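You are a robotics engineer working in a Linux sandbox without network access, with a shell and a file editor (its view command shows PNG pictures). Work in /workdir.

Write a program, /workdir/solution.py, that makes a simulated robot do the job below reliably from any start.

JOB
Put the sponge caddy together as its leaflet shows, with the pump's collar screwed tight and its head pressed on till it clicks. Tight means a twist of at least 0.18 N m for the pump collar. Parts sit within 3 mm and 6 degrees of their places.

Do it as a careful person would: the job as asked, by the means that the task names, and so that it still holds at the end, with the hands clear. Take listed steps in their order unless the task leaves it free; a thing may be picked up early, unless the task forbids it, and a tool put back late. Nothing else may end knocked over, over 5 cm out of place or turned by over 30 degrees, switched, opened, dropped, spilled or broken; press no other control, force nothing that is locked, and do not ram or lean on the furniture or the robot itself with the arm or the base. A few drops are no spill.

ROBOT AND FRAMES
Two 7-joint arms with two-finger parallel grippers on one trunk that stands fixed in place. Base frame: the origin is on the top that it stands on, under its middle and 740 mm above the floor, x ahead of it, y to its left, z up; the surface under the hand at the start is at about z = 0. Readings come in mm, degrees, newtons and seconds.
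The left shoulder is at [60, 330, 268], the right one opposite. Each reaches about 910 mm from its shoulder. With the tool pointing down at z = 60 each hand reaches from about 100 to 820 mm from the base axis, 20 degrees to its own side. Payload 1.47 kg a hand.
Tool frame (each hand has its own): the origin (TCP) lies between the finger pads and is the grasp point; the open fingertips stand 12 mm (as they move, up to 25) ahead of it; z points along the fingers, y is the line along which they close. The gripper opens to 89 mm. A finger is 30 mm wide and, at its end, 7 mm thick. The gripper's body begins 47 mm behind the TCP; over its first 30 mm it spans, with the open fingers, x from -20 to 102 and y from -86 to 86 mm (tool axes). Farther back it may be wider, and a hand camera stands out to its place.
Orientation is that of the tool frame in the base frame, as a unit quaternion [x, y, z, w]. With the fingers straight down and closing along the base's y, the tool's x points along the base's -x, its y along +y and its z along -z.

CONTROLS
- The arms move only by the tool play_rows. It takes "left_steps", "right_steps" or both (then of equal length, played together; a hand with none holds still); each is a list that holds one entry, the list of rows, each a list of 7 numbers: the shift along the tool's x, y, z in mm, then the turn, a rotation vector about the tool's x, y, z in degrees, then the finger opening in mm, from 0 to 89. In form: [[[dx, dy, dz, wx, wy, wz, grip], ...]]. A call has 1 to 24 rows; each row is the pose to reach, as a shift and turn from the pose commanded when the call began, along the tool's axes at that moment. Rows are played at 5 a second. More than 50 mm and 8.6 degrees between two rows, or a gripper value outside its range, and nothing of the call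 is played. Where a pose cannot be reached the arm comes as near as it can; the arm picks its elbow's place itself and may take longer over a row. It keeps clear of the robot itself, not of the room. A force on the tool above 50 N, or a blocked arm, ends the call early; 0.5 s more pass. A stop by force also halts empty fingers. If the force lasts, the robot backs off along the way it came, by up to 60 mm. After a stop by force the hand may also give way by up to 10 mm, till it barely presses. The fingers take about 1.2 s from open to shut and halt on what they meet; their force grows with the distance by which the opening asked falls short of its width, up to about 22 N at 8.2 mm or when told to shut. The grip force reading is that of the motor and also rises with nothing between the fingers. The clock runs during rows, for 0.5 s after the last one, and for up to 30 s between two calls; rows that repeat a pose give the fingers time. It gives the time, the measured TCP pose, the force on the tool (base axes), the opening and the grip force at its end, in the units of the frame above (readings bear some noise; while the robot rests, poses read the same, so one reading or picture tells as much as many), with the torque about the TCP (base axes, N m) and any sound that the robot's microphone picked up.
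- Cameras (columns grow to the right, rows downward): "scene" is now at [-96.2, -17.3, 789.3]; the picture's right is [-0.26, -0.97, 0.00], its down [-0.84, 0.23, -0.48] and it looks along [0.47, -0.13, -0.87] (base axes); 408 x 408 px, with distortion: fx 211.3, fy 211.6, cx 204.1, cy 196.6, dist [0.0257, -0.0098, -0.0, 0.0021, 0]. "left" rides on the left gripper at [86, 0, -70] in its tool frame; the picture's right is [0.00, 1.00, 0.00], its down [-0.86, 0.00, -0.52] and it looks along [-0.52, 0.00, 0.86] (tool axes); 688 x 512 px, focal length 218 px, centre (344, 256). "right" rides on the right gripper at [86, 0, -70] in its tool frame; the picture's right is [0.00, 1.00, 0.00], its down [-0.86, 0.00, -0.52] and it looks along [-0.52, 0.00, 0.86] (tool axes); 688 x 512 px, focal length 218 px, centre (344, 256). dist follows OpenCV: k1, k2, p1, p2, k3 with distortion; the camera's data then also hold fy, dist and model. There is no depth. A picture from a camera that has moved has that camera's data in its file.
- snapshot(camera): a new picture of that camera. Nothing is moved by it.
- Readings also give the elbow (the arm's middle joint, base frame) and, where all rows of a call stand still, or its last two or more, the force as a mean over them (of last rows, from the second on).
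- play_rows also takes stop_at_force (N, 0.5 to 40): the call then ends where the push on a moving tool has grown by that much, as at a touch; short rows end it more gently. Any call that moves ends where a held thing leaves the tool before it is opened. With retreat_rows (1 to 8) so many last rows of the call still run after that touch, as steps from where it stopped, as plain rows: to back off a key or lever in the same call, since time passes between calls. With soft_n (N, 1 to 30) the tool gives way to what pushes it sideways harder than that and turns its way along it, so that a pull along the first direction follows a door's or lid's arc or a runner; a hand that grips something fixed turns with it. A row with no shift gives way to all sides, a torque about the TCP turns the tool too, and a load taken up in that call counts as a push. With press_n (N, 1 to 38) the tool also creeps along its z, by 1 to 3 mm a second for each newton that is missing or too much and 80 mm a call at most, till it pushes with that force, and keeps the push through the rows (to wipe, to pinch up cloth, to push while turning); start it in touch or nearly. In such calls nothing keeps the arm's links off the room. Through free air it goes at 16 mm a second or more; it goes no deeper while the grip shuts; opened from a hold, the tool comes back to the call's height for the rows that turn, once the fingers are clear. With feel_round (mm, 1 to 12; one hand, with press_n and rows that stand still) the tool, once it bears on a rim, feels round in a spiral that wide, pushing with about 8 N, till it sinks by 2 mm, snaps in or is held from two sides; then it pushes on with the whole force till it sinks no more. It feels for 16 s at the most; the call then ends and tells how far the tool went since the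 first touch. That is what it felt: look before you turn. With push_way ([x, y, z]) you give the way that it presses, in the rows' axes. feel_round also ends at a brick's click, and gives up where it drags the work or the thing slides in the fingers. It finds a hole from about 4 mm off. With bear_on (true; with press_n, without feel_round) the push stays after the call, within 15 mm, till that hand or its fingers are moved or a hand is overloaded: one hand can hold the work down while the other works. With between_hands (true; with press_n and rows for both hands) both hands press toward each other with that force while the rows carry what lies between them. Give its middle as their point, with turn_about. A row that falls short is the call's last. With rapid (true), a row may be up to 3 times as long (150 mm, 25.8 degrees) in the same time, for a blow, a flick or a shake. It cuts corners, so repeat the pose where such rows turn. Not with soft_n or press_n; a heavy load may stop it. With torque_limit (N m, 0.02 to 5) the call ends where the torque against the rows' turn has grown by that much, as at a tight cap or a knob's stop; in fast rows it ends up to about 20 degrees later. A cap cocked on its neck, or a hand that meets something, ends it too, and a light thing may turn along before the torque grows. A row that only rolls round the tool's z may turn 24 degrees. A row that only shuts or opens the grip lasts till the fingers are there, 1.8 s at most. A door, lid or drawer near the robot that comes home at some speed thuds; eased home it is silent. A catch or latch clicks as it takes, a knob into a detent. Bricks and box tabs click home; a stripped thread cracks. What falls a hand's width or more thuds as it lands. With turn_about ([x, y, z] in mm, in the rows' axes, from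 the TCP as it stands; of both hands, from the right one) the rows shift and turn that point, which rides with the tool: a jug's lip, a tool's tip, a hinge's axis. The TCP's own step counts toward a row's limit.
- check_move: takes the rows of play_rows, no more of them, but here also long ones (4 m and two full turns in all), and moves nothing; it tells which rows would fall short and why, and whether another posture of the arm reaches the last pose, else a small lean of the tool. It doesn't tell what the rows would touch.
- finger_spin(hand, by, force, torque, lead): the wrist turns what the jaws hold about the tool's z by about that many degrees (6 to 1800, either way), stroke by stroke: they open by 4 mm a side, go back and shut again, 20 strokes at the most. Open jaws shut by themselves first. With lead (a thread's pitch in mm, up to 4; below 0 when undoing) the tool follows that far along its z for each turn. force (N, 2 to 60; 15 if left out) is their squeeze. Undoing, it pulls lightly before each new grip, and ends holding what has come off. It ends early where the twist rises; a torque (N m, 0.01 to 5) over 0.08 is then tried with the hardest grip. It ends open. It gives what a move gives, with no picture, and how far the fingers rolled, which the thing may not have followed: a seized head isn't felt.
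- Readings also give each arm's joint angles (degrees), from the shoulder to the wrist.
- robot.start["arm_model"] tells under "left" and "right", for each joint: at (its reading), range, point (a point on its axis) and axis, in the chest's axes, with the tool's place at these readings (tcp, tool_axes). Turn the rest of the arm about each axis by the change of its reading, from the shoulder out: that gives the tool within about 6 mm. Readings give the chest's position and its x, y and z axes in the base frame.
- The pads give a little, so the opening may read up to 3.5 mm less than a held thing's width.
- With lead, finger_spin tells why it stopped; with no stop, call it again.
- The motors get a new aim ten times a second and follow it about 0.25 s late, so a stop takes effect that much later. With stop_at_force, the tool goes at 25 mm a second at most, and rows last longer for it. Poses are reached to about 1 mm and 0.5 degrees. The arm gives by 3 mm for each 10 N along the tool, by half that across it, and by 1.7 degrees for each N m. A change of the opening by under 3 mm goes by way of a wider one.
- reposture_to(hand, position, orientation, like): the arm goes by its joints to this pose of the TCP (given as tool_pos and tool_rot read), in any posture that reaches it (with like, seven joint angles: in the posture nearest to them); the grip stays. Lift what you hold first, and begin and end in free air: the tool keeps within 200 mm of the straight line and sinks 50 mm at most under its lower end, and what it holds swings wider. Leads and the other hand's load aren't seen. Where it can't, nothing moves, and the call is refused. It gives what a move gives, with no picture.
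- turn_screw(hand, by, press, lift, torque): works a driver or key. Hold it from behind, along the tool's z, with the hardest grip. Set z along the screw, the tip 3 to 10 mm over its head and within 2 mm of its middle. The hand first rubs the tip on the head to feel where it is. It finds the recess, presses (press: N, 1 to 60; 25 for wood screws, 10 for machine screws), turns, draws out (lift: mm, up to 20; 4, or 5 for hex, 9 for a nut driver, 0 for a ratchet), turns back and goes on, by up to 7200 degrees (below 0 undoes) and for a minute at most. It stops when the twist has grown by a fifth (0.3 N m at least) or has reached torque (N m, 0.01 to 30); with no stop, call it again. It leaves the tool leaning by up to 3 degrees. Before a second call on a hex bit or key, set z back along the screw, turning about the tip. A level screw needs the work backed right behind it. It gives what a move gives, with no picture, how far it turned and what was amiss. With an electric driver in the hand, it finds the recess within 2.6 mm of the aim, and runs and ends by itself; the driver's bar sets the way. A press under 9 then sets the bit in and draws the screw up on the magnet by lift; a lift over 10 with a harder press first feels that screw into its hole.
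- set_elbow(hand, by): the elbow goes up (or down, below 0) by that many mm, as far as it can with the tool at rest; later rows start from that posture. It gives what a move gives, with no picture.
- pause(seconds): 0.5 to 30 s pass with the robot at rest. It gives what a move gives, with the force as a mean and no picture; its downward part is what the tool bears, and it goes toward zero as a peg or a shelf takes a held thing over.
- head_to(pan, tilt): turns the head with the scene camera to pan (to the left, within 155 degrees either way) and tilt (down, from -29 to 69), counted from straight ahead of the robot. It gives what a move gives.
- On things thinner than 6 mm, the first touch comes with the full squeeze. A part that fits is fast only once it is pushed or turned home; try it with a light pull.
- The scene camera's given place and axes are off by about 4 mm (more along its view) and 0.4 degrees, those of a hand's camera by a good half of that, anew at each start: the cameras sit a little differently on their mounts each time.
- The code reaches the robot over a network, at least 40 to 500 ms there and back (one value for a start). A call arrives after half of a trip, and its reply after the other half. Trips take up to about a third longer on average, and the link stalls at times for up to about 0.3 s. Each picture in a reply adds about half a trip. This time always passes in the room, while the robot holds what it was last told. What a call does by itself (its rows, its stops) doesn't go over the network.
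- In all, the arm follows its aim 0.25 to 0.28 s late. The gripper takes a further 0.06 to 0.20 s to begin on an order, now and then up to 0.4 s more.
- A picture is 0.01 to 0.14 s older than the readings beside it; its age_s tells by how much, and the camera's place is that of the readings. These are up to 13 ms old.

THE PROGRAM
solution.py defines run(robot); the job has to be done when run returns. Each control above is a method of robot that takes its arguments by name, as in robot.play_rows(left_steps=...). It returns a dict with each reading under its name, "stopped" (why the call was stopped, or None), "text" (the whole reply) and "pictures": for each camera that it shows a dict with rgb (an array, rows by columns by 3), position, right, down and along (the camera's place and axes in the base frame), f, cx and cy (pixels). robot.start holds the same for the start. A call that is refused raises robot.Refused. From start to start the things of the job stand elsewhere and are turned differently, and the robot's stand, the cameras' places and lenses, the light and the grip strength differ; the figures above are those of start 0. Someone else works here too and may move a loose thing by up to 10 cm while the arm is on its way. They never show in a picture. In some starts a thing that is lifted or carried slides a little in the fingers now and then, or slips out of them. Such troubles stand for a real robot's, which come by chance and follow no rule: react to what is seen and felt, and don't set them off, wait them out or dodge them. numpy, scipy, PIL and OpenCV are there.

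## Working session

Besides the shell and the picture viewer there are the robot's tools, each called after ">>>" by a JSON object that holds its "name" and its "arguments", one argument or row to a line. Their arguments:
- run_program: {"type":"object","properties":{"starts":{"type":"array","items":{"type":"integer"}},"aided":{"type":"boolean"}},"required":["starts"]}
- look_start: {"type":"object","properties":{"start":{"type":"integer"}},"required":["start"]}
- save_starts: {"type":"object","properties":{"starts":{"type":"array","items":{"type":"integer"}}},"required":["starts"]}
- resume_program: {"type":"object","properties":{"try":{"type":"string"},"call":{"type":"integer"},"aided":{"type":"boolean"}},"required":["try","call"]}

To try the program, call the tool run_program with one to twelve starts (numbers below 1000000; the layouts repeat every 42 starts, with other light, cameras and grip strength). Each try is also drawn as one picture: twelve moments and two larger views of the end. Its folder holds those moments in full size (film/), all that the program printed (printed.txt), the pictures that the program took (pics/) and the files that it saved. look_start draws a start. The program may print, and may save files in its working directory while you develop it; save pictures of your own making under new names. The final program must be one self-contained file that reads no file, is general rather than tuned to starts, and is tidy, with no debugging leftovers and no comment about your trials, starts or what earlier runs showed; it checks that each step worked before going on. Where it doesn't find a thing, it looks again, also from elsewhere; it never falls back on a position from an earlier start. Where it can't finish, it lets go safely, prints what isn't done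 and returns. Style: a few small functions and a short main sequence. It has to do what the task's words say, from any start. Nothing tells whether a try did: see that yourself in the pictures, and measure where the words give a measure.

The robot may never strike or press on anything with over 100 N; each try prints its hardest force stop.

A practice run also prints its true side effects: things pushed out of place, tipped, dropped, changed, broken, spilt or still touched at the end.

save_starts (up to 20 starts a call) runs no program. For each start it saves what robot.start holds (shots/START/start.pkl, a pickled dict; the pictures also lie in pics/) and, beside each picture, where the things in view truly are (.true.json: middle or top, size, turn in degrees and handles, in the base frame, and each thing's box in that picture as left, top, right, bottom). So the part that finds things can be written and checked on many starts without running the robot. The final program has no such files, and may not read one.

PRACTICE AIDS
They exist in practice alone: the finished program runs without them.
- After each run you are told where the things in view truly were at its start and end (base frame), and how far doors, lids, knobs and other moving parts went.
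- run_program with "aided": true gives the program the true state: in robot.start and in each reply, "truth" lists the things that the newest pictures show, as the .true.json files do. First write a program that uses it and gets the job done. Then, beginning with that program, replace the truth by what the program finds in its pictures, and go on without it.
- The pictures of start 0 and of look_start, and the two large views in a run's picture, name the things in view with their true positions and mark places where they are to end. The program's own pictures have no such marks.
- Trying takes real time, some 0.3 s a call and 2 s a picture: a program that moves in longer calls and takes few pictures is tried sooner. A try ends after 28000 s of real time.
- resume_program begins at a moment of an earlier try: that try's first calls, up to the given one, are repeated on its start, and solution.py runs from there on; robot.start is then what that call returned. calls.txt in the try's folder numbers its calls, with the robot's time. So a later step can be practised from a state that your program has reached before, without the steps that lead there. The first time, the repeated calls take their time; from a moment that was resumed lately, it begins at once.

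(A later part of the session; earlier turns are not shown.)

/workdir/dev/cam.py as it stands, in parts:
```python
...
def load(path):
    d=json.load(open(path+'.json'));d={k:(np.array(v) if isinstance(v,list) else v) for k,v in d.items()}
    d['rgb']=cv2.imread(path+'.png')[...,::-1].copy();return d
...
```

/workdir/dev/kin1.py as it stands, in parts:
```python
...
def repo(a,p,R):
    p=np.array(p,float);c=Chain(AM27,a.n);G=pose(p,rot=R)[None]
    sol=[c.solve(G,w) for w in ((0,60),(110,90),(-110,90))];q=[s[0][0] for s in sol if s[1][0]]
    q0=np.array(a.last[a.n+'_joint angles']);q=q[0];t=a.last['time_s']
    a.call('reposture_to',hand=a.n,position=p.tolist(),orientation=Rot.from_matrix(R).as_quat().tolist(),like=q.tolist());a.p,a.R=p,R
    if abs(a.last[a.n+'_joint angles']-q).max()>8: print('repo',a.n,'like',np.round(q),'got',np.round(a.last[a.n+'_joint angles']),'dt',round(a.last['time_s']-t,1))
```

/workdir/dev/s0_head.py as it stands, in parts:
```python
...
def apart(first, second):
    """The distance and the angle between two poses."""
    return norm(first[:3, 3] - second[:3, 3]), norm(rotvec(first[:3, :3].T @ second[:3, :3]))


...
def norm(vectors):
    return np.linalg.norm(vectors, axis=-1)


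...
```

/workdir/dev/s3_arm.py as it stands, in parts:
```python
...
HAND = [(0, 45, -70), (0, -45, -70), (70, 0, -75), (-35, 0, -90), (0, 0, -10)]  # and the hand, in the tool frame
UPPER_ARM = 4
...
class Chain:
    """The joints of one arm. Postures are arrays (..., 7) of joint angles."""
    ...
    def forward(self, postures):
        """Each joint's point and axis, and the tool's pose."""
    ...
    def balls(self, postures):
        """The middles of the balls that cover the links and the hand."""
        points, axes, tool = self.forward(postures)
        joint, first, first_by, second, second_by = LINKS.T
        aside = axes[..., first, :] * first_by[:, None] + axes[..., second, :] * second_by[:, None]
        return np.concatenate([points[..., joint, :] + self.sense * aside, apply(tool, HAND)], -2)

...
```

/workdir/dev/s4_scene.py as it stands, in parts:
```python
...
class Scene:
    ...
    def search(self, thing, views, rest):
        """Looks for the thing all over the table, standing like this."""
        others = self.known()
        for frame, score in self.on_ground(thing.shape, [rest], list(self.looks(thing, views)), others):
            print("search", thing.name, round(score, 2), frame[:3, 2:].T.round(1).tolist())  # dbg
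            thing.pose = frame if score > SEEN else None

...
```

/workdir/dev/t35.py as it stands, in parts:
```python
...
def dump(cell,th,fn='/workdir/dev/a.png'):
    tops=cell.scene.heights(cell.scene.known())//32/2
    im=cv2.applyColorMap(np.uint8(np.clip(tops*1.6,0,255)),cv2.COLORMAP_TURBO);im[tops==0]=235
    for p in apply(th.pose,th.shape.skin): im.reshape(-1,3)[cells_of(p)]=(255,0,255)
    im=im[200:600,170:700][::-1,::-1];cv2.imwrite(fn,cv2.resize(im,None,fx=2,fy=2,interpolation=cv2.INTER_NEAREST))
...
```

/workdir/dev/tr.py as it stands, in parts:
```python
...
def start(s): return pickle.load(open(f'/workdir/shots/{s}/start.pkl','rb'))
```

```bash
cd /workdir; sed -n '245,275p' runs/039_start119/trace.txt | cut -c1-260; sed -n '312,335p' runs/039_start119/calls.txt | cut -c1-400; ls runs/039_start119/film; cat dev/off.py | head -150
```

```text
307 r play  7 [0.1, -0.1, -69.9, -0.0, -0.0, 0.0, 38.4] -> [196.0, -95.4, 246.7] F [-0.5, -0.2, 0.2] T [0.05, 0.01, -0.01] w 38.6 q [23, -50, 29, 149, 22, 76, -2] 
309 r repo  1 [] -> [283.9, -111.2, 255.6] F [-1.0, 0.5, 0.8] T [0.03, -0.02, -0.04] w 38.6 q [23, -12, 17, 123, 6, 92, 34] 
310 r repo  1 [] -> [302.5, -0.5, 399.2] F [0.6, 0.3, -0.2] T [0.04, 0.07, 0.0] w 38.6 q [80, -15, -19, 104, -9, 88, 47] 
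311 r repo  1 [] -> [39.1, -198.4, 633.8] F [-0.2, 0.1, -0.3] T [-0.02, -0.03, -0.03] w 38.6 q [94, -25, 2, 60, 1, 145, 62] 
312 r repo  1 [] -> [46.6, -128.2, 456.8] F [0.0, -0.5, 0.1] T [0.05, -0.04, 0.02] w 38.6 q [148, -34, -6, 116, -38, 131, 127] 
313 r play  14 [-254.4, -0.6, 254.1, -0.1, -0.1, 0.1, 38.4] -> [46.0, -128.6, 99.2] F [0.1, 0.2, 0.1] T [0.0, 0.0, 0.03] w 38.6 q [148, -18, -19, 163, -39, 74, 157] 
314 r play  1 [0.0, 0.0, -0.0, 0.0, 0.0, -0.0, 58.0] -> [46.0, -128.6, 99.2] F [0.7, 0.6, -0.3] T [0.01, -0.01, 0.0] w 58.6 q [148, -18, -19, 163, -39, 74, 157] 
316 r play  3 [-0.9, -0.7, 36.8, 0.0, 0.1, 0.0, 58.0] -> [71.9, -126.8, 71.6] F [-0.5, 0.3, -0.1] T [0.05, -0.01, 0.02] w 58.6 q [144, -15, -21, 166, -46, 66, 158] 
317 r play {'stop_at_force': 5} 9 [0.0, 0.2, 34.7, 0.0, 0.0, 0.0, 58.0] -> [96.2, -127.3, 46.5] F [0.7, 0.6, -0.2] T [0.0, 0.01, 0.01] w 58.6 q [140, -10, -24, 169, -53, 59, 160] 
318 r play  1 [0.0, 0.0, -0.0, -0.0, 0.0, -0.0, 0.0] -> [96.1, -127.2, 46.6] F [1.4, 0.1, 1.1] T [-0.01, 0.0, -0.01] w 51.7 q [140, -10, -24, 169, -53, 59, 160] 
319 r play  7 [73.7, -0.0, -74.1, 0.1, -0.1, -0.0, 0.0] -> [96.1, -126.5, 151.2] F [0.0, -1.0, -0.1] T [-0.01, 0.0, -0.01] w 51.7 q [141, -37, -19, 166, -44, 86, 147] 
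320 r repo  1 [] -> [216.9, -216.8, 177.7] F [0.4, -0.4, 0.3] T [0.0, 0.0, -0.02] w 51.7 q [118, -17, -3, 173, -48, 99, 122] 
321 r repo  1 [] -> [260.1, -318.9, 170.9] F [0.2, 0.4, -0.3] T [0.02, 0.01, -0.02] w 51.7 q [105, -16, -28, 171, -53, 102, 118] 
321 r repo  1 [] -> [260.1, -318.9, 170.9] F [0.2, 0.4, -0.3] T [0.02, 0.01, -0.02] w 51.7 q [105, -16, -28, 171, -53, 102, 118] 
322 r repo  1 [] -> [225.0, -228.7, 208.7] F [0.3, -0.4, -1.1] T [0.02, 0.01, 0.02] w 51.7 q [89, -25, -20, 149, -30, 101, 61] {'stopped': 'stopped (right hand): the arm was blocked; the commanded pose is now the measured one', 'hardest press of base, trunk or
323 r repo  1 [] -> [225.5, -168.3, 208.9] F [-0.3, 0.8, -0.6] T [0.02, 0.04, 0.01] w 51.7 q [90, -12, -19, 138, -26, 99, 61] {'hardest press of base, trunk or arm so far': '48 N', 'stops so far': '1'}
323 r repo  1 [] -> [225.5, -168.3, 208.9] F [-0.3, 0.8, -0.6] T [0.02, 0.04, 0.01] w 51.7 q [90, -12, -19, 138, -26, 99, 61] {'hardest press of base, trunk or arm so far': '48 N', 'stops so far': '1'}
323 r repo  1 [] -> [225.5, -168.3, 208.9] F [-0.3, 0.8, -0.6] T [0.02, 0.04, 0.01] w 51.7 q [90, -12, -19, 138, -26, 99, 61] {'hardest press of base, trunk or arm so far': '48 N', 'stops so far': '1'}
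323 r repo  1 [] -> [225.5, -168.3, 208.9] F [-0.3, 0.8, -0.6] T [0.02, 0.04, 0.01] w 51.7 q [90, -12, -19, 138, -26, 99, 61] {'hardest press of base, trunk or arm so far': '48 N', 'stops so far': '1'}
324 r repo  1 [] -> [231.2, -178.1, 264.9] F [-0.6, -1.4, -0.8] T [0.02, 0.0, -0.01] w 51.7 q [58, -14, -12, 126, -4, 107, -4] {'hardest press of base, trunk or arm so far': '48 N', 'stops so far': '1'}
325 r repo  1 [] -> [243.8, -171.4, 298.7] F [-0.8, 1.2, -0.4] T [-0.04, 0.0, 0.0] w 51.7 q [41, -28, 4, 130, -4, 99, -21] {'stopped': 'stopped (right hand): the arm was blocked (forearm on something outside); the commanded pose is now the measured one', 'hard
326 r repo  1 [] -> [244.3, -111.5, 298.9] F [0.0, 0.5, -0.4] T [0.0, 0.02, -0.02] w 51.7 q [43, -18, 9, 122, -2, 98, -15] {'hardest press of base, trunk or arm so far': '59 N', 'stops so far': '2'}
326 r repo  1 [] -> [244.3, -111.5, 298.9] F [0.0, 0.5, -0.4] T [0.0, 0.02, -0.02] w 51.7 q [43, -18, 9, 122, -2, 98, -15] {'hardest press of base, trunk or arm so far': '59 N', 'stops so far': '2'}
327 r repo  1 [] -> [314.4, -135.1, 365.3] F [0.1, -0.6, -0.6] T [0.0, 0.03, 0.0] w 51.7 q [62, -8, -11, 104, -17, 112, 57] {'hardest press of base, trunk or arm so far': '59 N', 'stops so far': '2'}
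328 r repo  1 [] -> [358.8, -155.6, 450.9] F [0.4, 0.4, 0.9] T [0.0, 0.01, 0.02] w 51.7 q [84, 1, -32, 85, -32, 127, 130] {'hardest press of base, trunk or arm so far': '59 N', 'stops so far': '2'}
329 r play  15 [-265.0, 1.0, 265.8, -0.1, 0.1, -0.1, 0.0] -> [358.1, -156.8, 73.9] F [0.7, 0.7, 0.3] T [0.0, -0.01, -0.01] w 51.7 q [80, 21, -33, 128, -20, 70, 148] {'hardest press of base, trunk or arm so far': '59 N', 'stops so far': '2'}
331 r play {'stop_at_force': 5} 8 [-14.0, -0.9, 12.4, -0.1, 0.0, -0.1, 0.0] -> [358.7, -155.0, 56.0] F [0.3, 0.0, -0.6] T [0.02, -0.01, 0.01] w 51.7 q [79, 24, -32, 127, -18, 68, 148] {'hardest press of base, trunk or arm so far': '59 N', 'stops so far': '2'}
333 r play  3 [0.1, -0.3, 0.3, 0.1, -0.1, 0.1, 0.0] -> [359.0, -154.9, 56.9] F [0.7, 1.0, 0.4] T [0.0, -0.01, 0.02] w 51.7 q [79, 24, -32, 127, -19, 68, 148] {'hardest press of base, trunk or arm so far': '59 N', 'stops so far': '2'}
334 r play {'stop_at_force': 3} 6 [-8.9, -0.1, 9.3, -0.0, -0.0, -0.0, 0.0] -> [359.3, -155.5, 46.7] F [0.3, -0.1, 1.0] T [0.0, -0.03, 0.02] w 51.7 q [79, 25, -32, 127, -18, 66, 148] {'stopped': "stopped in row 5 (right hand): the force on the tool changed by a
335 r play  1 [0.0, 0.0, 0.0, -0.0, -0.0, 0.0, 58.0] -> [359.3, -155.6, 46.6] F [-0.1, 0.8, -0.2] T [0.02, 0.0, 0.0] w 57.7 q [79, 25, -32, 127, -18, 66, 148] {'hardest press of base, trunk or arm so far': '59 N', 'stops so far': '2'}
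336 r play  7 [-0.0, -0.0, -69.9, -0.0, -0.0, 0.0, 58.0] -> [359.8, -105.3, 97.2] F [-0.6, -0.2, 0.2] T [-0.02, 0.03, 0.01] w 57.7 q [81, 24, -30, 118, -16, 78, 147] {'hardest press of base, trunk or arm so far': '59 N', 'stops so far': '2'}
312 596.5 s reposture_to
313 599.9 s play_rows
314 601.1 s play_rows
315 601.3 s snapshot
316 602.6 s play_rows
317 605.1 s play_rows
318 606.8 s play_rows
319 614.2 s play_rows
320 615.6 s reposture_to
321 616.9 s reposture_to
322 620.0 s reposture_to
323 621.7 s reposture_to
324 624.2 s reposture_to
325 627.1 s reposture_to
326 628.6 s reposture_to
327 631.0 s reposture_to
328 633.2 s reposture_to
329 636.9 s play_rows
330 637.0 s snapshot
331 639.4 s play_rows
332 639.5 s snapshot
333 641.0 s play_rows
334 642.6 s play_rows
335 643.6 s play_rows
00_0s.png
01_26s.png
02_73s.png
03_101s.png
04_157s.png
05_198s.png
06_248s.png
07_305s.png
08_378s.png
09_496s.png
10_622s.png
11_752s.png
"""whole job on the kinematic stand-in with perfect sight"""
import os
os.environ['OMP_NUM_THREADS']=os.environ['OPENBLAS_NUM_THREADS']='1'
import dv
from fake import *
import io,contextlib,traceback
class F2(Fake):
    want=30
    def play_rows(s,**kw):
        r=super().play_rows(**kw)
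        for h in s.w:
            if s.w[h]==0: s.w[h]=s.held.setdefault(h,s.want)
            elif h+'_steps' in kw: s.held.pop(h,None)
        r=s.reply()
        if 'torque_limit' in kw: 
            for h in s.w: r[h+'_wrist_torque']=np.array([0,0,0.4])
        r['heard']='snap'
        return r
    def pause(s,**k): return s.reply()
Scene.track=lambda *a,**k: True
Arm.picture=lambda s: None
import dv as _dv
_S=[0]
find_mat_=lambda v: room(_S[0])
Cell.get_bearings.__globals__['find_mat']=find_mat_
Assembler.screw=staticmethod(lambda arm: True)
_take=Fitter.take
def take(self,thing,way,grip): self.left.robot.want=grip.width;return _take(self,thing,way,grip)
Fitter.take=take
def layout(s):
    TP=true_poses(s);M=room(s)
    TP.setdefault('pan',M@pose((-170,-230,0),30))
    for p,(h,z) in HOLDERS.items(): TP.setdefault(h,shifted(TP[p],-z*UP))
    c=[(t['centre'],t['yaw']) for cam in('scene','left','right') for t in json.load(open(f'/workdir/shots/{s}/pics/000_{cam}.true.json'))['things'] if t['name']=='leaflet' and apply(inv(M),t['centre'])[0,1]<300]
    c=pose((*c[0][0][:2],0),c[0][1]) if c else M@pose((292,0,0),-90)
    TP['leaflet']=c@pose((0,-92,0))@LEAFLET.rests[1];TP['tray']=M@pose((-85,395,0))
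    return TP
def stock(self):
    for n,f in layout(self.left.robot.s).items(): self.things[n].pose=f
Cell.take_stock=stock
def one(s,verbose=False):
    _S[0]=s;f=F2(s);f.s=s;f.held={};buf=io.StringIO();t=time.time();res='ok'
    try:
        with contextlib.redirect_stdout(buf): run(f)
    except Failed as e: res='FAILED '+str(e)
    except Exception: res='CRASH '+' | '.join(l.strip() for l in traceback.format_exc().split('\n') if l.startswith('  File') or 'Error' in l)[-260:]
    L=buf.getvalue().split('\n');open(f'/tmp/off_{s}.txt','w').write(buf.getvalue())
    if verbose: print('\n'.join(l for l in L if l.strip() and not l.startswith(('    settle','gripped','insert'))))
    step='';ev=['SITES%d'%sum(l.startswith('site') for l in L)]+['MOVED']*any(l.startswith('plan base') for l in L)
    for l in L:
        if l.startswith('====='): step=l.split()[-1]
        elif l.startswith('plan') and ' table ' in l and 'base' not in l: ev.append(f'{step}>{l.split()[1]}')
        elif 'LIMIT' in l: ev.append(step+':LIMIT')
        elif 'trying again' in l: ev.append(step+':'+l[:-14][-28:])
        elif 'not done' in l.lower(): res=l
    costs=[float(l.split('cost ')[1].split()[0]) for l in L if l.startswith('plan')]
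    print(s,res,step if res!='ok' else '',f'{time.time()-t:.0f}s',f.n,'maxcost',max(costs,default=0),' '.join(ev[:12]),flush=True)
if __name__=='__main__':
    v='-v' in sys.argv
    for s in [int(a) for a in sys.argv[1:] if a!='-v']: one(s,v)
```

```bash
cd /workdir; cat dev/fake.py | head -80; grep -h "refused \[" runs/03[3-9]_*/printed.txt | wc -l; cat > dev/t60.py <<'EOF'
from off import *
import glob,re
def metrics(ch,a,b):
    q=np.linspace(a,b,41);T=ch.forward(q)[2][:,:3,3]
    d=T[-1]-T[0];t=np.clip((T-T[0])@d/max(d@d,1e-6),0,1)
    dev=norm(T-(T[0]+t[:,None]*d)).max();sink=min(T[0,2],T[-1,2])-T[:,2].min()
    B=ch.balls(q);own=norm(B[:,-len(HAND):,None]-B[:,None,:UPPER_ARM]).min()
    mast=norm(B[:,4:,:2]).min()
    return round(dev),round(sink),round(own),round(mast),round(np.abs(b-a).max())
for d in sorted(glob.glob('/workdir/runs/03[2-9]_*')):
    if not os.path.exists(d+'/start.pkl'): continue
    st=pickle.load(open(d+'/start.pkl','rb'));ch={h:Chain(st,h) for h in('left','right')}
    for l in open(d+'/printed.txt'):
        m=re.search(r'refused \[(.*?)\] \[(.*?)\] (.*)',l)
        if m:
            a,b=[np.array(x.split(),float) for x in m.groups()[:2]]
            print(d[-12:],a.astype(int).tolist(),b.astype(int).tolist(),[metrics(ch[h],a,b) for h in ch],m[3][:25])
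EOF
cd dev; python3 t60.py 2>&1 | cut -c1-220 | head -70
```

```text
"""kinematic stand-in for the robot, for planner tests"""
from dv import *
class Fake:
    class Refused(Exception): pass
    def __init__(s,n,verbose=False):
        s.start=tr.start(n);s.ch={h:Chain(s.start,h) for h in('left','right')};s.q={h:np.array(s.start[h+'_joint angles']) for h in s.ch};s.w={h:89. for h in s.ch};s.n=0;s.v=verbose
    def reply(s):
        r={'stopped':None,'text':''};s.n+=1
        for h in s.ch:
            T=s.ch[h].forward(s.q[h])[2]
            r.update({h+'_tool_pos':T[:3,3],h+'_tool_rot':Rotation.from_matrix(T[:3,:3]).as_quat(),h+'_joint angles':s.q[h],h+'_gripper_width':s.w[h],h+'_contact_force':np.zeros(3),h+'_wrist_torque':np.zeros(3)})
        return r
    def reposture_to(s,hand,position,orientation,like):
        if s.v: print('  swing',hand,np.round(position),np.round(like))
        s.q[hand]=np.array(like);return s.reply()
    def play_rows(s,**kw):
        h='left' if 'left_steps' in kw else 'right';c=s.ch[h];T=c.forward(s.q[h])[2]
        for r in kw[h+'_steps'][0]:
            s.q[h]=c.approach(s.q[h][None],(T@pose(r[:3],rot=rotation(r[3:6])))[None],4)[0][0];s.w[h]=r[6]
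            if (s.q[h]<c.limits[0]).any() or (s.q[h]>c.limits[1]).any(): print('  !!LIMIT',h,s.q[h].round())
        return s.reply()
    def snapshot(s,camera): 
        p=dict(s.start['pictures'][camera]);F=s.ch[camera].forward(s.q[camera])[2]@cams(0)[camera].mount
        p.update(position=F[:3,3],right=F[:3,0],down=F[:3,1],along=F[:3,2]);return {'pictures':{camera:p}}
94
036_start108 [-51, -21, 1, 84, 0, 117, 0] [77, 12, -1, 122, 10, 32, -27] [(311, 0, 368, 138, 128), (311, 0, 368, 138, 128)] t found no way there; not
036_start108 [11, -4, 2, 103, 5, 75, -13] [77, 12, -1, 122, 10, 32, -27] [(91, 0, 454, 138, 66), (91, 0, 453, 138, 66)] t found no way there; not
036_start108 [44, 4, 1, 113, 7, 53, -20] [77, 12, -1, 122, 10, 32, -27] [(23, 0, 484, 138, 33), (23, 0, 484, 138, 33)] t found no way there; not
036_start108 [59, 8, 1, 117, 8, 43, -23] [77, 12, -1, 122, 10, 32, -27] [(6, 0, 494, 138, 18), (6, 0, 494, 138, 18)] t found no way there; not
036_start108 [67, 10, 1, 120, 8, 38, -24] [77, 12, -1, 122, 10, 32, -27] [(1, 0, 494, 138, 10), (1, 0, 494, 138, 10)] t found no way there; not
036_start108 [70, 11, 4, 122, 7, 32, -25] [77, 12, -1, 122, 10, 32, -27] [(0, 0, 496, 138, 7), (0, 0, 495, 138, 7)] t found no way there; not
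036_start108 [70, 11, 4, 122, 7, 32, -25] [76, 13, -2, 119, 16, 36, -47] [(1, 0, 496, 147, 22), (1, 0, 495, 147, 22)] t found no way there; not
036_start108 [70, 11, 4, 122, 7, 32, -25] [73, 12, 1, 121, 11, 34, -36] [(0, 0, 496, 150, 11), (0, 0, 495, 150, 11)] t found no way there; not
036_start108 [70, 11, 4, 122, 7, 32, -25] [74, 13, 0, 120, 13, 35, -41] [(0, 0, 496, 149, 16), (0, 0, 495, 149, 16)] t found no way there; not
036_start108 [70, 11, 4, 122, 7, 32, -25] [72, 12, 2, 121, 10, 34, -33] [(0, 0, 496, 151, 8), (0, 0, 495, 151, 8)] t found no way there; not
036_start108 [70, 11, 4, 122, 7, 32, -25] [71, 12, 3, 122, 9, 33, -29] [(0, 0, 496, 152, 4), (0, 0, 495, 152, 4)] t found no way there; not
036_start108 [70, 11, 4, 122, 7, 32, -25] [71, 12, 4, 122, 8, 33, -27] [(0, 0, 494, 148, 2), (0, 0, 494, 147, 2)] t found no way there; not
036_start108 [70, 11, 4, 122, 7, 32, -25] [77, 12, -1, 122, 10, 32, -27] [(0, 0, 496, 138, 7), (0, 0, 495, 138, 7)] t found no way there; not
036_start109 [-51, -21, 1, 84, 0, 117, 0] [72, 19, 0, 99, 0, 62, -99] [(278, 0, 368, 160, 123), (278, 0, 368, 160, 123)] t found no way there; not
036_start109 [6, -1, 4, 92, 0, 90, -50] [72, 19, 0, 99, 0, 62, -99] [(87, 0, 431, 160, 66), (87, 0, 431, 160, 66)] t found no way there; not
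036_start109 [37, 9, 4, 95, 0, 76, -74] [72, 19, 0, 99, 0, 62, -99] [(23, 0, 460, 160, 35), (23, 0, 460, 160, 35)] t found no way there; not
036_start109 [53, 14, 4, 98, -1, 69, -87] [72, 19, 0, 99, 0, 62, -99] [(6, 0, 473, 160, 19), (6, 0, 473, 160, 19)] t found no way there; not
036_start109 [60, 16, 5, 99, -1, 65, -92] [72, 19, 0, 99, 0, 62, -99] [(1, 0, 481, 160, 12), (1, 0, 481, 160, 12)] t found no way there; not
036_start109 [62, 18, 8, 99, -2, 64, -95] [72, 19, 0, 99, 0, 62, -99] [(0, 0, 481, 160, 10), (0, 0, 481, 160, 10)] t found no way there; not
036_start109 [63, 19, 9, 99, -3, 63, -96] [75, 17, 0, 101, 0, 61, -96] [(1, 0, 483, 145, 12), (1, 0, 483, 145, 12)] t found no way there; not
036_start109 [63, 19, 9, 99, -3, 63, -96] [69, 18, 5, 100, -2, 62, -96] [(0, 0, 483, 159, 6), (0, 0, 483, 159, 6)] t found no way there; not
036_start109 [63, 19, 9, 99, -3, 63, -96] [72, 18, 3, 101, -1, 62, -96] [(0, 0, 483, 150, 9), (0, 0, 483, 150, 9)] t found no way there; not
036_start109 [63, 19, 9, 99, -3, 63, -96] [67, 18, 6, 100, -2, 62, -96] [(0, 0, 483, 166, 4), (0, 0, 483, 166, 4)] t found no way there; not
036_start109 [63, 19, 9, 99, -3, 63, -96] [65, 18, 8, 99, -2, 62, -96] [(0, 0, 483, 169, 2), (0, 0, 483, 169, 2)] t found no way there; not
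036_start109 [63, 19, 9, 99, -3, 63, -96] [64, 18, 8, 99, -3, 62, -96] [(0, 0, 483, 174, 1), (0, 0, 483, 174, 1)] t found no way there; not
036_start109 [63, 19, 9, 99, -3, 63, -96] [74, 24, 0, 92, 0, 64, -117] [(1, 0, 483, 149, 21), (1, 0, 483, 149, 21)] t found no way there; not
036_start109 [63, 19, 9, 99, -3, 63, -96] [69, 21, 5, 96, -2, 63, -107] [(0, 0, 483, 159, 11), (0, 0, 483, 159, 11)] t found no way there; not
036_start109 [63, 19, 9, 99, -3, 63, -96] [71, 22, 3, 94, -1, 64, -111] [(0, 0, 483, 155, 15), (0, 0, 483, 155, 15)] t found no way there; not
036_start109 [63, 19, 9, 99, -3, 63, -96] [67, 20, 6, 97, -2, 63, -104] [(0, 0, 483, 166, 8), (0, 0, 483, 166, 8)] t found no way there; not
036_start109 [63, 19, 9, 99, -3, 63, -96] [65, 20, 8, 98, -2, 63, -101] [(0, 0, 483, 170, 5), (0, 0, 483, 170, 5)] t found no way there; not
036_start109 [63, 19, 9, 99, -3, 63, -96] [64, 19, 8, 98, -3, 63, -98] [(0, 0, 483, 175, 2), (0, 0, 483, 174, 2)] t found no way there; not
036_start109 [63, 19, 9, 99, -3, 63, -96] [78, 15, 0, 104, 0, 61, -134] [(1, 0, 475, 127, 38), (1, 0, 475, 127, 38)] t found no way there; not
036_start109 [66, 17, 9, 102, -3, 62, -114] [78, 15, 0, 104, 0, 61, -134] [(1, 0, 475, 127, 20), (1, 0, 475, 127, 20)] t found no way there; not
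036_start109 [69, 16, 7, 103, -2, 61, -123] [78, 15, 0, 104, 0, 61, -134] [(0, 0, 475, 127, 11), (0, 0, 475, 127, 11)] t found no way there; not
036_start110 [78, 31, -2, 63, 0, 86, 97] [77, 31, 0, 63, 0, 86, -123] [(0, 0, 469, 131, 220), (0, 0, 469, 131, 220)] t found no way there; not
036_start110 [75, 31, 3, 64, -2, 85, -12] [77, 31, 0, 63, 0, 86, -123] [(0, 0, 470, 133, 111), (0, 0, 470, 133, 111)] t found no way there; not
036_start110 [74, 31, 4, 63, -2, 85, -67] [77, 31, 0, 63, 0, 86, -123] [(0, 0, 471, 133, 56), (0, 0, 471, 133, 56)] t found no way there; not
036_start110 [74, 31, 4, 63, -2, 85, -67] [76, 31, 2, 63, -1, 86, -95] [(0, 0, 469, 134, 28), (0, 0, 469, 134, 28)] t found no way there; not
036_start110 [74, 31, 4, 63, -2, 85, -67] [76, 31, 1, 63, -1, 86, -106] [(0, 0, 470, 136, 39), (0, 0, 470, 136, 39)] t found no way there; not
036_start110 [74, 31, 4, 63, -2, 85, -67] [75, 31, 3, 63, -1, 85, -87] [(0, 0, 472, 137, 20), (0, 0, 472, 138, 20)] t found no way there; not
036_start110 [75, 31, 2, 63, -1, 86, -79] [77, 31, 0, 63, 0, 86, -123] [(0, 0, 469, 133, 44), (0, 0, 469, 133, 44)] t found no way there; not
036_start110 [75, 31, 2, 63, -1, 86, -79] [76, 31, 1, 63, -1, 86, -101] [(0, 0, 469, 136, 22), (0, 0, 469, 136, 22)] t found no way there; not
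036_start110 [75, 31, 2, 63, -1, 86, -79] [77, 31, 1, 63, 0, 86, -110] [(0, 0, 469, 131, 31), (0, 0, 469, 131, 31)] t found no way there; not
036_start110 [75, 31, 2, 63, -1, 86, -79] [76, 31, 2, 63, -1, 86, -94] [(0, 0, 469, 134, 15), (0, 0, 469, 134, 15)] t found no way there; not
036_start110 [75, 31, 2, 63, -1, 86, -79] [76, 31, 2, 63, -1, 86, -88] [(0, 0, 469, 134, 9), (0, 0, 469, 134, 9)] t found no way there; not
036_start110 [75, 31, 2, 63, -1, 86, -79] [76, 31, 2, 63, -1, 86, -83] [(0, 0, 469, 134, 4), (0, 0, 469, 134, 4)] t found no way there; not
036_start110 [75, 31, 2, 63, -1, 86, -79] [77, 31, 0, 66, 0, 83, -123] [(0, 0, 470, 133, 44), (0, 0, 470, 133, 44)] t found no way there; not
036_start110 [75, 31, 2, 63, -1, 86, -79] [76, 31, 1, 65, -1, 84, -101] [(0, 0, 470, 136, 22), (0, 0, 470, 136, 22)] t found no way there; not
036_start110 [75, 31, 2, 63, -1, 86, -79] [77, 31, 1, 65, 0, 84, -110] [(0, 0, 470, 131, 31), (0, 0, 470, 131, 31)] t found no way there; not
036_start110 [75, 31, 2, 63, -1, 86, -79] [76, 31, 2, 64, -1, 85, -94] [(0, 0, 470, 134, 15), (0, 0, 470, 134, 15)] t found no way there; not
036_start110 [75, 31, 2, 63, -1, 86, -79] [76, 31, 2, 64, -1, 85, -88] [(0, 0, 470, 134, 9), (0, 0, 470, 134, 9)] t found no way there; not
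036_start110 [75, 31, 2, 63, -1, 86, -79] [76, 31, 2, 63, -1, 85, -83] [(0, 0, 470, 134, 4), (0, 0, 470, 134, 4)] t found no way there; not
036_start110 [75, 31, 2, 63, -1, 86, -79] [79, 16, 0, 91, 0, 73, -121] [(3, 0, 470, 122, 42), (3, 0, 470, 122, 42)] t found no way there; not
036_start110 [75, 31, 2, 63, -1, 86, -79] [77, 23, 1, 77, -1, 79, -100] [(1, 0, 470, 132, 21), (1, 0, 470, 132, 21)] t found no way there; not
036_start110 [75, 31, 2, 63, -1, 86, -79] [78, 20, 1, 83, 0, 77, -109] [(2, 0, 470, 126, 30), (2, 0, 470, 126, 30)] t found no way there; not
036_start110 [75, 31, 2, 63, -1, 86, -79] [77, 26, 2, 73, -1, 81, -94] [(1, 0, 470, 128, 15), (1, 0, 470, 128, 15)] t found no way there; not
036_start110 [75, 31, 2, 63, -1, 86, -79] [76, 28, 2, 69, -1, 83, -87] [(0, 0, 470, 133, 8), (0, 0, 470, 133, 8)] t found no way there; not
036_start110 [75, 31, 2, 63, -1, 86, -79] [76, 30, 2, 66, -1, 84, -83] [(0, 0, 470, 134, 4), (0, 0, 470, 134, 4)] t found no way there; not
038_start112 [-18, -38, 2, 158, -16, 85, 149] [-69, -32, -11, 156, 25, 67, -120] [(22, 16, 189, 224, 269), (22, 16, 189, 224, 269)] it found no way there; no
038_start113 [-42, -36, 22, 107, 18, 137, 9] [-67, -53, 26, 143, -159, -88, 44] [(394, 2, 66, 118, 225), (394, 2, 66, 119, 225)] it found no way there; no
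038_start113 [-93, -46, 51, 96, 160, -28, 174] [-67, -53, 26, 143, -159, -88, 44] [(323, 0, 66, 118, 319), (323, 0, 66, 119, 319)] it found no way there; no
038_start113 [-76, -48, 39, 120, 1, -58, 103] [-67, -53, 26, 143, -159, -88, 44] [(196, 0, 66, 118, 160), (196, 0, 66, 119, 160)] it found no way there; no
038_start113 [-66, -48, 30, 132, -81, -69, 72] [-67, -53, 26, 143, -159, -88, 44] [(59, 0, 66, 118, 78), (59, 0, 66, 119, 78)] it found no way there; no
038_start113 [-66, -51, 28, 138, -120, -78, 58] [-67, -53, 26, 143, -159, -88, 44] [(15, 0, 66, 118, 39), (15, 0, 66, 119, 39)] it found no way there; no
038_start113 [-65, -52, 26, 140, -140, -82, 51] [-67, -53, 26, 143, -159, -88, 44] [(4, 0, 66, 118, 19), (4, 0, 66, 119, 19)] it found no way there; no
038_start113 [-65, -52, 26, 142, -150, -84, 48] [-67, -53, 26, 143, -159, -88, 44] [(1, 0, 66, 118, 9), (1, 0, 66, 119, 9)] it found no way there; no
038_start113 [-16, -40, 9, 147, -174, -74, 84] [-14, -41, 21, 145, -166, -75, 93] [(2, 0, 86, 263, 12), (2, 0, 86, 263, 12)] it found no way there; no
038_start113 [-16, -40, 9, 147, -174, -74, 84] [-14, -41, 21, 145, -166, -75, 93] [(2, 0, 86, 263, 12), (2, 0, 86, 263, 12)] it found no way there; no
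038_start113 [-16, -40, 9, 147, -174, -74, 84] [-14, -41, 21, 145, -166, -75, 93] [(2, 0, 86, 263, 12), (2, 0, 86, 263, 12)] it found no way there; no
038_start113 [-16, -40, 9, 147, -174, -74, 84] [-14, -41, 21, 145, -166, -75, 93] [(2, 0, 86, 263, 12), (2, 0, 86, 263, 12)] it found no way there; no
```

```bash
cd /workdir/dev; python3 t60.py 2>&1 | grep -E "039|038_start11[2356]" | awk '!s[$1 $2 $3 $4 $5 $6 $7 $8]++' | cut -c1-220 | head -40; cat > t61.py <<'EOF'
from t60m import *
rows=[]
for d in sorted(glob.glob('/workdir/runs/03[689]_*')):
    if not os.path.exists(d+'/start.pkl'): continue
    st=pickle.load(open(d+'/start.pkl','rb'));ch={h:Chain(st,h) for h in('left','right')}
    T={int(l.split()[0]):(float(l.split()[1]),l.split()[3]) for l in open(d+'/calls.txt') if l.split()[0].isdigit()}
    q={h[0]:np.array(st[h+'_joint angles']) for h in ch};lastn=0;lastrepo=False
    for l in open(d+'/trace.txt'):
        n,h,k=l.split()[:3];n=int(n);new=np.array(eval(re.search(r' q (\[.*?\])',l)[1]),float)
        if k=='repo' and n!=lastn and n in T and n-1 in T and T[n][1]=='reposture_to':
            m=metrics(ch['left' if h=='l' else 'right'],q[h],new)
            rows.append((T[n][0]-T[n-1][0],*m,d[-12:],n,h,q[h].astype(int).tolist(),new.astype(int).tolist(),T[n-1][1]))
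        q[h]=new;lastn=n
pickle.dump(rows,open('/tmp/repo.pkl','wb'))
import matplotlib;matplotlib.use('Agg');import matplotlib.pyplot as P
r=np.array([x[:6] for x in rows],float);print(len(r))
f,a=P.subplots(1,2,figsize=(13,6));s=a[0].scatter(r[:,5],r[:,0],c=r[:,1],s=9,cmap='turbo');P.colorbar(s);a[0].set_ylim(0,9);a[1].scatter(r[:,1],r[:,2],s=9);P.savefig('a.png')
EOF
sed '/^for d in/,$d' t60.py > t60m.py; python3 t61.py
```

```text
038_start112 [-18, -38, 2, 158, -16, 85, 149] [-69, -32, -11, 156, 25, 67, -120] [(22, 16, 189, 224, 269), (22, 16, 189, 224, 269)] it found no way there; no
038_start113 [-42, -36, 22, 107, 18, 137, 9] [-67, -53, 26, 143, -159, -88, 44] [(394, 2, 66, 118, 225), (394, 2, 66, 119, 225)] it found no way there; no
038_start113 [-93, -46, 51, 96, 160, -28, 174] [-67, -53, 26, 143, -159, -88, 44] [(323, 0, 66, 118, 319), (323, 0, 66, 119, 319)] it found no way there; no
038_start113 [-76, -48, 39, 120, 1, -58, 103] [-67, -53, 26, 143, -159, -88, 44] [(196, 0, 66, 118, 160), (196, 0, 66, 119, 160)] it found no way there; no
038_start113 [-66, -48, 30, 132, -81, -69, 72] [-67, -53, 26, 143, -159, -88, 44] [(59, 0, 66, 118, 78), (59, 0, 66, 119, 78)] it found no way there; no
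038_start113 [-66, -51, 28, 138, -120, -78, 58] [-67, -53, 26, 143, -159, -88, 44] [(15, 0, 66, 118, 39), (15, 0, 66, 119, 39)] it found no way there; no
038_start113 [-65, -52, 26, 140, -140, -82, 51] [-67, -53, 26, 143, -159, -88, 44] [(4, 0, 66, 118, 19), (4, 0, 66, 119, 19)] it found no way there; no
038_start113 [-65, -52, 26, 142, -150, -84, 48] [-67, -53, 26, 143, -159, -88, 44] [(1, 0, 66, 118, 9), (1, 0, 66, 119, 9)] it found no way there; no
038_start113 [-16, -40, 9, 147, -174, -74, 84] [-14, -41, 21, 145, -166, -75, 93] [(2, 0, 86, 263, 12), (2, 0, 86, 263, 12)] it found no way there; no
038_start115 [39, -37, -31, 154, 146, -70, 132] [-18, -72, 0, 165, 0, 87, 2] [(299, 2, 156, 289, 157), (299, 2, 156, 289, 157)] it found no way there; no
039_start119 [40, 33, 37, 108, -6, 46, 94] [71, 20, 0, 50, 2, 125, 7] [(61, 0, 377, 165, 87), (61, 0, 377, 165, 87)] t found no way there; not
039_start119 [105, -16, -28, 171, -53, 102, 118] [48, 18, 0, 65, 39, 124, -117] [(68, 0, 234, 150, 235), (68, 0, 234, 150, 235)] it found no way there; no
039_start119 [90, -12, -19, 138, -26, 99, 61] [4, -17, -4, 104, 35, 122, -124] [(13, 0, 274, 155, 185), (13, 0, 274, 155, 185)] it found no way there; no
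039_start119 [43, -18, 9, 122, -2, 98, -15] [89, 2, -37, 85, -32, 127, 129] [(18, 0, 297, 226, 144), (18, 0, 297, 227, 144)] it found no way there; noTraceback (most recent call last):
  File "/workdir/dev/t61.py", line 9, in <module>
    n,h,k=l.split()[:3];n=int(n);new=np.array(eval(re.search(r' q (\[.*?\])',l)[1]),float)
                                                   ~~~~~~~~~~~~~~~~~~~~~~~~~~~~^^^
TypeError: 'NoneType' object is not subscriptable
```

```bash
cd /workdir/dev; sed -i "s/^        n,h,k=l.split()\[:3\]/        if ' q [' not in l: continue\n        n,h,k=l.split()[:3]/" t61.py; python3 t61.py; grep -c refused ../runs/039_*/printed.txt
```

```text
../runs/039_start117/printed.txt:0
../runs/039_start118/printed.txt:0
../runs/039_start119/printed.txt:6
../runs/039_start120/printed.txt:0Traceback (most recent call last):
  File "/workdir/dev/t61.py", line 16, in <module>
    import matplotlib;matplotlib.use('Agg');import matplotlib.pyplot as P
    ^^^^^^^^^^^^^^^^^
ModuleNotFoundError: No module named 'matplotlib'
```

```bash
cd /workdir/dev; cat > t62.py <<'EOF'
import pickle,numpy as np
rows=pickle.load(open('/tmp/repo.pkl','rb'));r=np.array([x[:6] for x in rows],float);print(len(r))
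prev=np.array([x[-1] for x in rows])
for lo in range(0,330,20):
    m=(r[:,5]>=lo)&(r[:,5]<lo+20)&(prev=='reposture_to');m2=(r[:,5]>=lo)&(r[:,5]<lo+20)
    if m2.any(): print(lo,m2.sum(),np.percentile(r[m2,0],[0,25,50,75,90,100]).round(1),'| after repo',m.sum(),np.sort(r[m,0]).round(1)[-8:])
for x in sorted(rows,key=lambda x:-x[1])[:25]: print(np.round(x[0],1),x[1:])
EOF
python3 t62.py | cut -c1-220
```

```text
388
0 25 [0.9 1.1 1.2 1.4 1.8 3.3] | after repo 8 [0.9 1.  1.1 1.2 1.4 1.5 1.7 2.9]
20 40 [ 1.2  1.5  1.9  2.6 26.  31.6] | after repo 3 [1.3 1.6 2. ]
40 34 [ 1.5  1.8  2.   2.3  3.  28.1] | after repo 5 [1.7 1.8 1.9 2.  3.1]
60 56 [2.1 2.2 2.4 2.6 2.8 4.1] | after repo 7 [2.1 2.2 2.2 2.3 2.4 2.4 2.5]
80 59 [ 2.4  2.8  3.   3.2  3.3 14.5] | after repo 2 [2.9 2.9]
100 53 [ 2.9  3.1  3.3  3.6  3.8 23.6] | after repo 3 [2.9 3.  3.4]
120 44 [ 3.1  3.4  3.6  4.   5.6 22.4] | after repo 2 [3.2 3.6]
140 21 [3.8 4.  4.3 4.7 5.5 5.9] | after repo 1 [4.3]
160 26 [4.  4.2 4.3 4.5 4.7 5.4] | after repo 1 [4.4]
180 13 [4.4 4.7 4.7 5.1 5.3 5.4] | after repo 0 []
200 13 [4.8 5.  5.1 5.4 5.5 5.6] | after repo 0 []
220 2 [5.1 5.3 5.6 5.8 5.9 6. ] | after repo 0 []
240 1 [5.6 5.6 5.6 5.6 5.6 5.6] | after repo 0 []
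260 1 [6. 6. 6. 6. 6. 6.] | after repo 0 []
5.3 (354, 0, 368, 148, 139, '039_start120', 80, 'l', [-52, -21, 1, 84, 0, 117, 0], [69, 64, 2, 40, -3, 76, -139], 'play_rows')
4.4 (351, 0, 371, 143, 121, '039_start120', 110, 'l', [-51, -21, 1, 84, 0, 116, 0], [70, 62, 2, 44, -2, 75, -90], 'play_rows')
4.0 (350, 0, 368, 135, 123, '039_start120', 160, 'l', [-51, -21, 1, 84, 0, 117, 0], [72, 57, 1, 52, 0, 72, 73], 'play_rows')
3.2 (344, 0, 368, 144, 121, '039_start120', 90, 'l', [70, 55, 2, 56, -1, 69, -28], [-51, -21, 1, 84, 0, 117, 0], 'play_rows')
4.4 (332, 0, 368, 146, 121, '038_start115', 219, 'l', [-51, -21, 1, 84, 0, 117, 0], [70, 51, 1, 58, -1, 71, 73], 'play_rows')
4.1 (297, 0, 368, 179, 114, '038_start115', 287, 'l', [-51, -21, 1, 84, 0, 117, 0], [63, 44, 1, 67, -1, 68, -80], 'play_rows')
4.1 (296, 0, 368, 174, 121, '038_start113', 71, 'l', [-52, -21, 1, 84, 0, 117, 0], [69, 27, 1, 99, -1, 54, -31], 'play_rows')
5.4 (291, 0, 238, 281, 166, '038_start115', 61, 'r', [-30, -21, 0, 84, 0, 117, 0], [45, -25, -45, 164, 136, -49, 141], 'play_rows')
3.4 (291, 0, 368, 179, 121, '039_start120', 137, 'l', [66, 34, -1, 90, 1, 56, 121], [-51, -21, 1, 84, 0, 117, 0], 'play_rows')
4.4 (284, 2, 196, 156, 165, '038_start113', 108, 'r', [-42, -36, 22, 107, 18, 137, 9], [-93, -46, 51, 96, 160, -28, 174], 'reposture_to')
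3.2 (283, 0, 368, 191, 116, '038_start116', 107, 'l', [-51, -21, 1, 84, 0, 117, 0], [65, 28, 0, 102, 0, 50, 22], 'play_rows')
3.4 (281, 0, 368, 200, 113, '038_start116', 194, 'l', [62, 27, 1, 98, -19, 48, 73], [-51, -21, 0, 84, 0, 117, 0], 'play_rows')
3.3 (274, 0, 368, 177, 118, '039_start118', 80, 'l', [-51, -21, 1, 84, 0, 117, 0], [67, 14, 2, 122, -1, 43, 8], 'play_rows')
3.0 (271, 0, 368, 209, 107, '039_start120', 411, 'l', [56, 51, 2, 51, -3, 83, -5], [-51, -21, 1, 84, 0, 117, 0], 'play_rows')
3.6 (266, 0, 368, 177, 120, '038_start115', 59, 'l', [69, 19, -1, 99, 0, 62, 99], [-51, -21, 1, 84, 0, 117, 0], 'play_rows')
4.0 (263, 0, 368, 137, 141, '039_start120', 339, 'l', [-51, -21, 1, 84, 0, 117, 0], [60, 2, 14, 131, -1, 47, -141], 'play_rows')
4.1 (260, 0, 368, 180, 119, '038_start112', 58, 'l', [68, 16, 0, 104, 0, 61, 95], [-51, -21, 1, 84, 0, 117, 0], 'play_rows')
3.8 (260, 0, 368, 210, 110, '039_start120', 179, 'l', [59, 26, 1, 98, -3, 57, -62], [-51, -21, 0, 84, 0, 117, 0], 'play_rows')
3.1 (259, 0, 368, 210, 108, '039_start119', 102, 'l', [57, 30, 2, 87, -1, 62, 0], [-51, -21, 1, 84, 0, 117, 0], 'play_rows')
4.3 (258, 0, 368, 182, 131, '038_start113', 58, 'l', [55, 10, 15, 112, -3, 59, 131], [-52, -21, 1, 84, 0, 117, 0], 'play_rows')
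3.9 (257, 0, 368, 205, 123, '039_start117', 79, 'l', [62, 16, 1, 115, -1, 48, 123], [-51, -21, 1, 84, 0, 117, 0], 'play_rows')
3.8 (255, 0, 368, 216, 108, '039_start119', 380, 'l', [-50, -21, 0, 84, 0, 117, 0], [58, 19, 4, 102, -38, 51, -4], 'play_rows')
3.5 (254, 0, 368, 194, 113, '038_start115', 42, 'l', [-50, -21, 0, 84, 0, 117, 0], [63, 16, 3, 104, -1, 61, -102], 'play_rows')
4.7 (253, 0, 368, 182, 158, '039_start119', 17, 'l', [-50, -21, 0, 84, 0, 117, 0], [66, 21, 3, 76, -1, 82, 158], 'play_rows')
3.6 (252, 0, 368, 179, 118, '038_start112', 42, 'l', [-50, -21, 0, 84, 0, 117, 0], [68, 10, 0, 111, 0, 59, -104], 'play_rows')
```

```bash
cd /workdir/dev; cat > t63.py <<'EOF'
from t60m import *
def om(ch,a,b):
    q=np.linspace(a,b,41);F=ch.forward(q)[2];up=F[:,2,:3]
    ang=lambda u,v:np.degrees(np.arccos(np.clip(u@v,-1,1)))
    ends=ang(up[0],up[-1]);d0=ang(up,up[0]);d1=ang(up,up[-1])
    return dict(ends=round(ends),far=round(np.minimum(d0,d1).max()),from0=round(d0.max()),ell=round((d0+d1).max()-ends),turn=round(apart(F[0],F[-1])[1]),dq=round(np.abs(b-a).max()))
out=[]
for d in sorted(glob.glob('/workdir/runs/03[2-9]_*')):
    if not os.path.exists(d+'/start.pkl') or not os.path.exists(d+'/trace.txt'): continue
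    st=pickle.load(open(d+'/start.pkl','rb'));ch={h[0]:Chain(st,h) for h in('left','right')}
    q={h[0]:np.array(st[h+'_joint angles']) for h in('left','right')};lastn=0;g={'l':89,'r':89}
    for l in open(d+'/trace.txt'):
        if ' q [' not in l: continue
        n,h,k=l.split()[:3];n=int(n);new=np.array(eval(re.search(r' q (\[.*?\])',l)[1]),float)
        if k=='play': g[h]=eval(re.search(r'(\[.*?\]) ->',l)[1])[-1]
        if k=='repo' and n!=lastn: out.append((g[h]==0,om(ch[h],q[h],new),d[-12:],n,h))
        q[h]=new;lastn=n
    if '039_start119' in d:
        for a,b in [([105,-16,-28,171,-53,102,118],[48,18,0,65,39,124,-117]),([105,-16,-28,171,-53,102,118],[76.5,1,-14,118,-7,113,0.5]),([90,-12,-19,138,-26,99,61],[4,-17,-4,104,35,122,-124]),([90,-12,-19,138,-26,99,61],[47,-15,-12,121,4,110,-32]),([90,-12,-19,138,-26,99,61],[30,-15,-9,115,17,115,-68]),([58,-14,-12,126,-4,107,-4],[4,-17,-4,104,35,122,-124]),([43,-18,9,122,-2,98,-15],[89,2,-37,85,-32,127,129])]:
            print('BAD',om(ch['r'],np.array(a,float),np.array(b,float)))
    if '038_start112' in d: print('BAD112',om(ch['r'],np.array([-18, -38, 2, 158, -16, 85, 149.]),np.array([-69, -32, -11, 156, 25, 67, -120.])))
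for key in('far','ell'):
    print(key)
    for x in sorted([x for x in out if x[0]],key=lambda x:-x[1][key])[:12]: print(x)
print('empty')
for x in sorted([x for x in out if not x[0]],key=lambda x:-x[1]['far'])[:6]: print(x)
EOF
python3 t63.py
```

```text
BAD112 {'ends': 1, 'far': 49, 'from0': 49, 'ell': 98, 'turn': 170, 'dq': 269}
BAD {'ends': 56, 'far': 98, 'from0': 126, 'ell': 158, 'turn': 156, 'dq': 235}
BAD {'ends': 110, 'far': 56, 'from0': 110, 'ell': 5, 'turn': 111, 'dq': 118}
BAD {'ends': 66, 'far': 76, 'from0': 88, 'ell': 87, 'turn': 146, 'dq': 185}
BAD {'ends': 76, 'far': 41, 'from0': 76, 'ell': 7, 'turn': 82, 'dq': 93}
BAD {'ends': 90, 'far': 57, 'from0': 90, 'ell': 26, 'turn': 111, 'dq': 129}
BAD {'ends': 84, 'far': 53, 'from0': 84, 'ell': 24, 'turn': 113, 'dq': 120}
BAD {'ends': 68, 'far': 46, 'from0': 68, 'ell': 25, 'turn': 160, 'dq': 144}
far
(True, {'ends': 49, 'far': 33, 'from0': 49, 'ell': 17, 'turn': 107, 'dq': 134}, '038_start112', 136, 'r')
(True, {'ends': 50, 'far': 32, 'from0': 50, 'ell': 16, 'turn': 102, 'dq': 133}, '038_start112', 137, 'r')
(True, {'ends': 58, 'far': 30, 'from0': 58, 'ell': 2, 'turn': 59, 'dq': 65}, '039_start119', 324, 'r')
(True, {'ends': 54, 'far': 28, 'from0': 54, 'ell': 3, 'turn': 85, 'dq': 73}, '039_start119', 328, 'r')
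(True, {'ends': 54, 'far': 27, 'from0': 54, 'ell': 0, 'turn': 54, 'dq': 57}, '039_start119', 322, 'r')
(True, {'ends': 51, 'far': 25, 'from0': 51, 'ell': 0, 'turn': 51, 'dq': 25}, '039_start119', 320, 'r')
(True, {'ends': 38, 'far': 20, 'from0': 38, 'ell': 2, 'turn': 77, 'dq': 72}, '039_start119', 327, 'r')
(True, {'ends': 2, 'far': 15, 'from0': 17, 'ell': 29, 'turn': 128, 'dq': 119}, '039_start119', 387, 'l')
(True, {'ends': 1, 'far': 15, 'from0': 16, 'ell': 30, 'turn': 176, 'dq': 121}, '039_start120', 146, 'r')
(True, {'ends': 1, 'far': 12, 'from0': 12, 'ell': 23, 'turn': 75, 'dq': 127}, '039_start118', 127, 'l')
(True, {'ends': 17, 'far': 9, 'from0': 17, 'ell': 0, 'turn': 22, 'dq': 17}, '039_start119', 325, 'r')
(True, {'ends': 0, 'far': 7, 'from0': 7, 'ell': 13, 'turn': 64, 'dq': 122}, '038_start116', 67, 'r')
ell
(True, {'ends': 1, 'far': 15, 'from0': 16, 'ell': 30, 'turn': 176, 'dq': 121}, '039_start120', 146, 'r')
(True, {'ends': 2, 'far': 15, 'from0': 17, 'ell': 29, 'turn': 128, 'dq': 119}, '039_start119', 387, 'l')
(True, {'ends': 1, 'far': 12, 'from0': 12, 'ell': 23, 'turn': 75, 'dq': 127}, '039_start118', 127, 'l')
(True, {'ends': 49, 'far': 33, 'from0': 49, 'ell': 17, 'turn': 107, 'dq': 134}, '038_start112', 136, 'r')
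(True, {'ends': 50, 'far': 32, 'from0': 50, 'ell': 16, 'turn': 102, 'dq': 133}, '038_start112', 137, 'r')
(True, {'ends': 0, 'far': 7, 'from0': 7, 'ell': 13, 'turn': 64, 'dq': 122}, '038_start116', 67, 'r')
(True, {'ends': 0, 'far': 6, 'from0': 6, 'ell': 11, 'turn': 117, 'dq': 102}, '038_start112', 262, 'l')
(True, {'ends': 1, 'far': 5, 'from0': 5, 'ell': 10, 'turn': 8, 'dq': 69}, '039_start119', 299, 'r')
(True, {'ends': 1, 'far': 4, 'from0': 5, 'ell': 9, 'turn': 87, 'dq': 92}, '038_start116', 183, 'l')
(True, {'ends': 0, 'far': 2, 'from0': 2, 'ell': 4, 'turn': 142, 'dq': 207}, '039_start120', 124, 'l')
(True, {'ends': 54, 'far': 28, 'from0': 54, 'ell': 3, 'turn': 85, 'dq': 73}, '039_start119', 328, 'r')
(True, {'ends': 1, 'far': 1, 'from0': 1, 'ell': 2, 'turn': 14, 'dq': 63}, '038_start115', 295, 'l')
empty
(False, {'ends': 111, 'far': 85, 'from0': 111, 'ell': 103, 'turn': 121, 'dq': 165}, '038_start113', 108, 'r')
(False, {'ends': 94, 'far': 85, 'from0': 111, 'ell': 79, 'turn': 150, 'dq': 159}, '038_start113', 109, 'r')
(False, {'ends': 15, 'far': 59, 'from0': 73, 'ell': 116, 'turn': 107, 'dq': 166}, '038_start115', 61, 'r')
(False, {'ends': 73, 'far': 52, 'from0': 74, 'ell': 33, 'turn': 134, 'dq': 78}, '038_start115', 72, 'r')
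(False, {'ends': 90, 'far': 45, 'from0': 90, 'ell': 0, 'turn': 91, 'dq': 82}, '038_start113', 110, 'r')
(False, {'ends': 59, 'far': 44, 'from0': 59, 'ell': 32, 'turn': 142, 'dq': 79}, '038_start115', 71, 'r')
```

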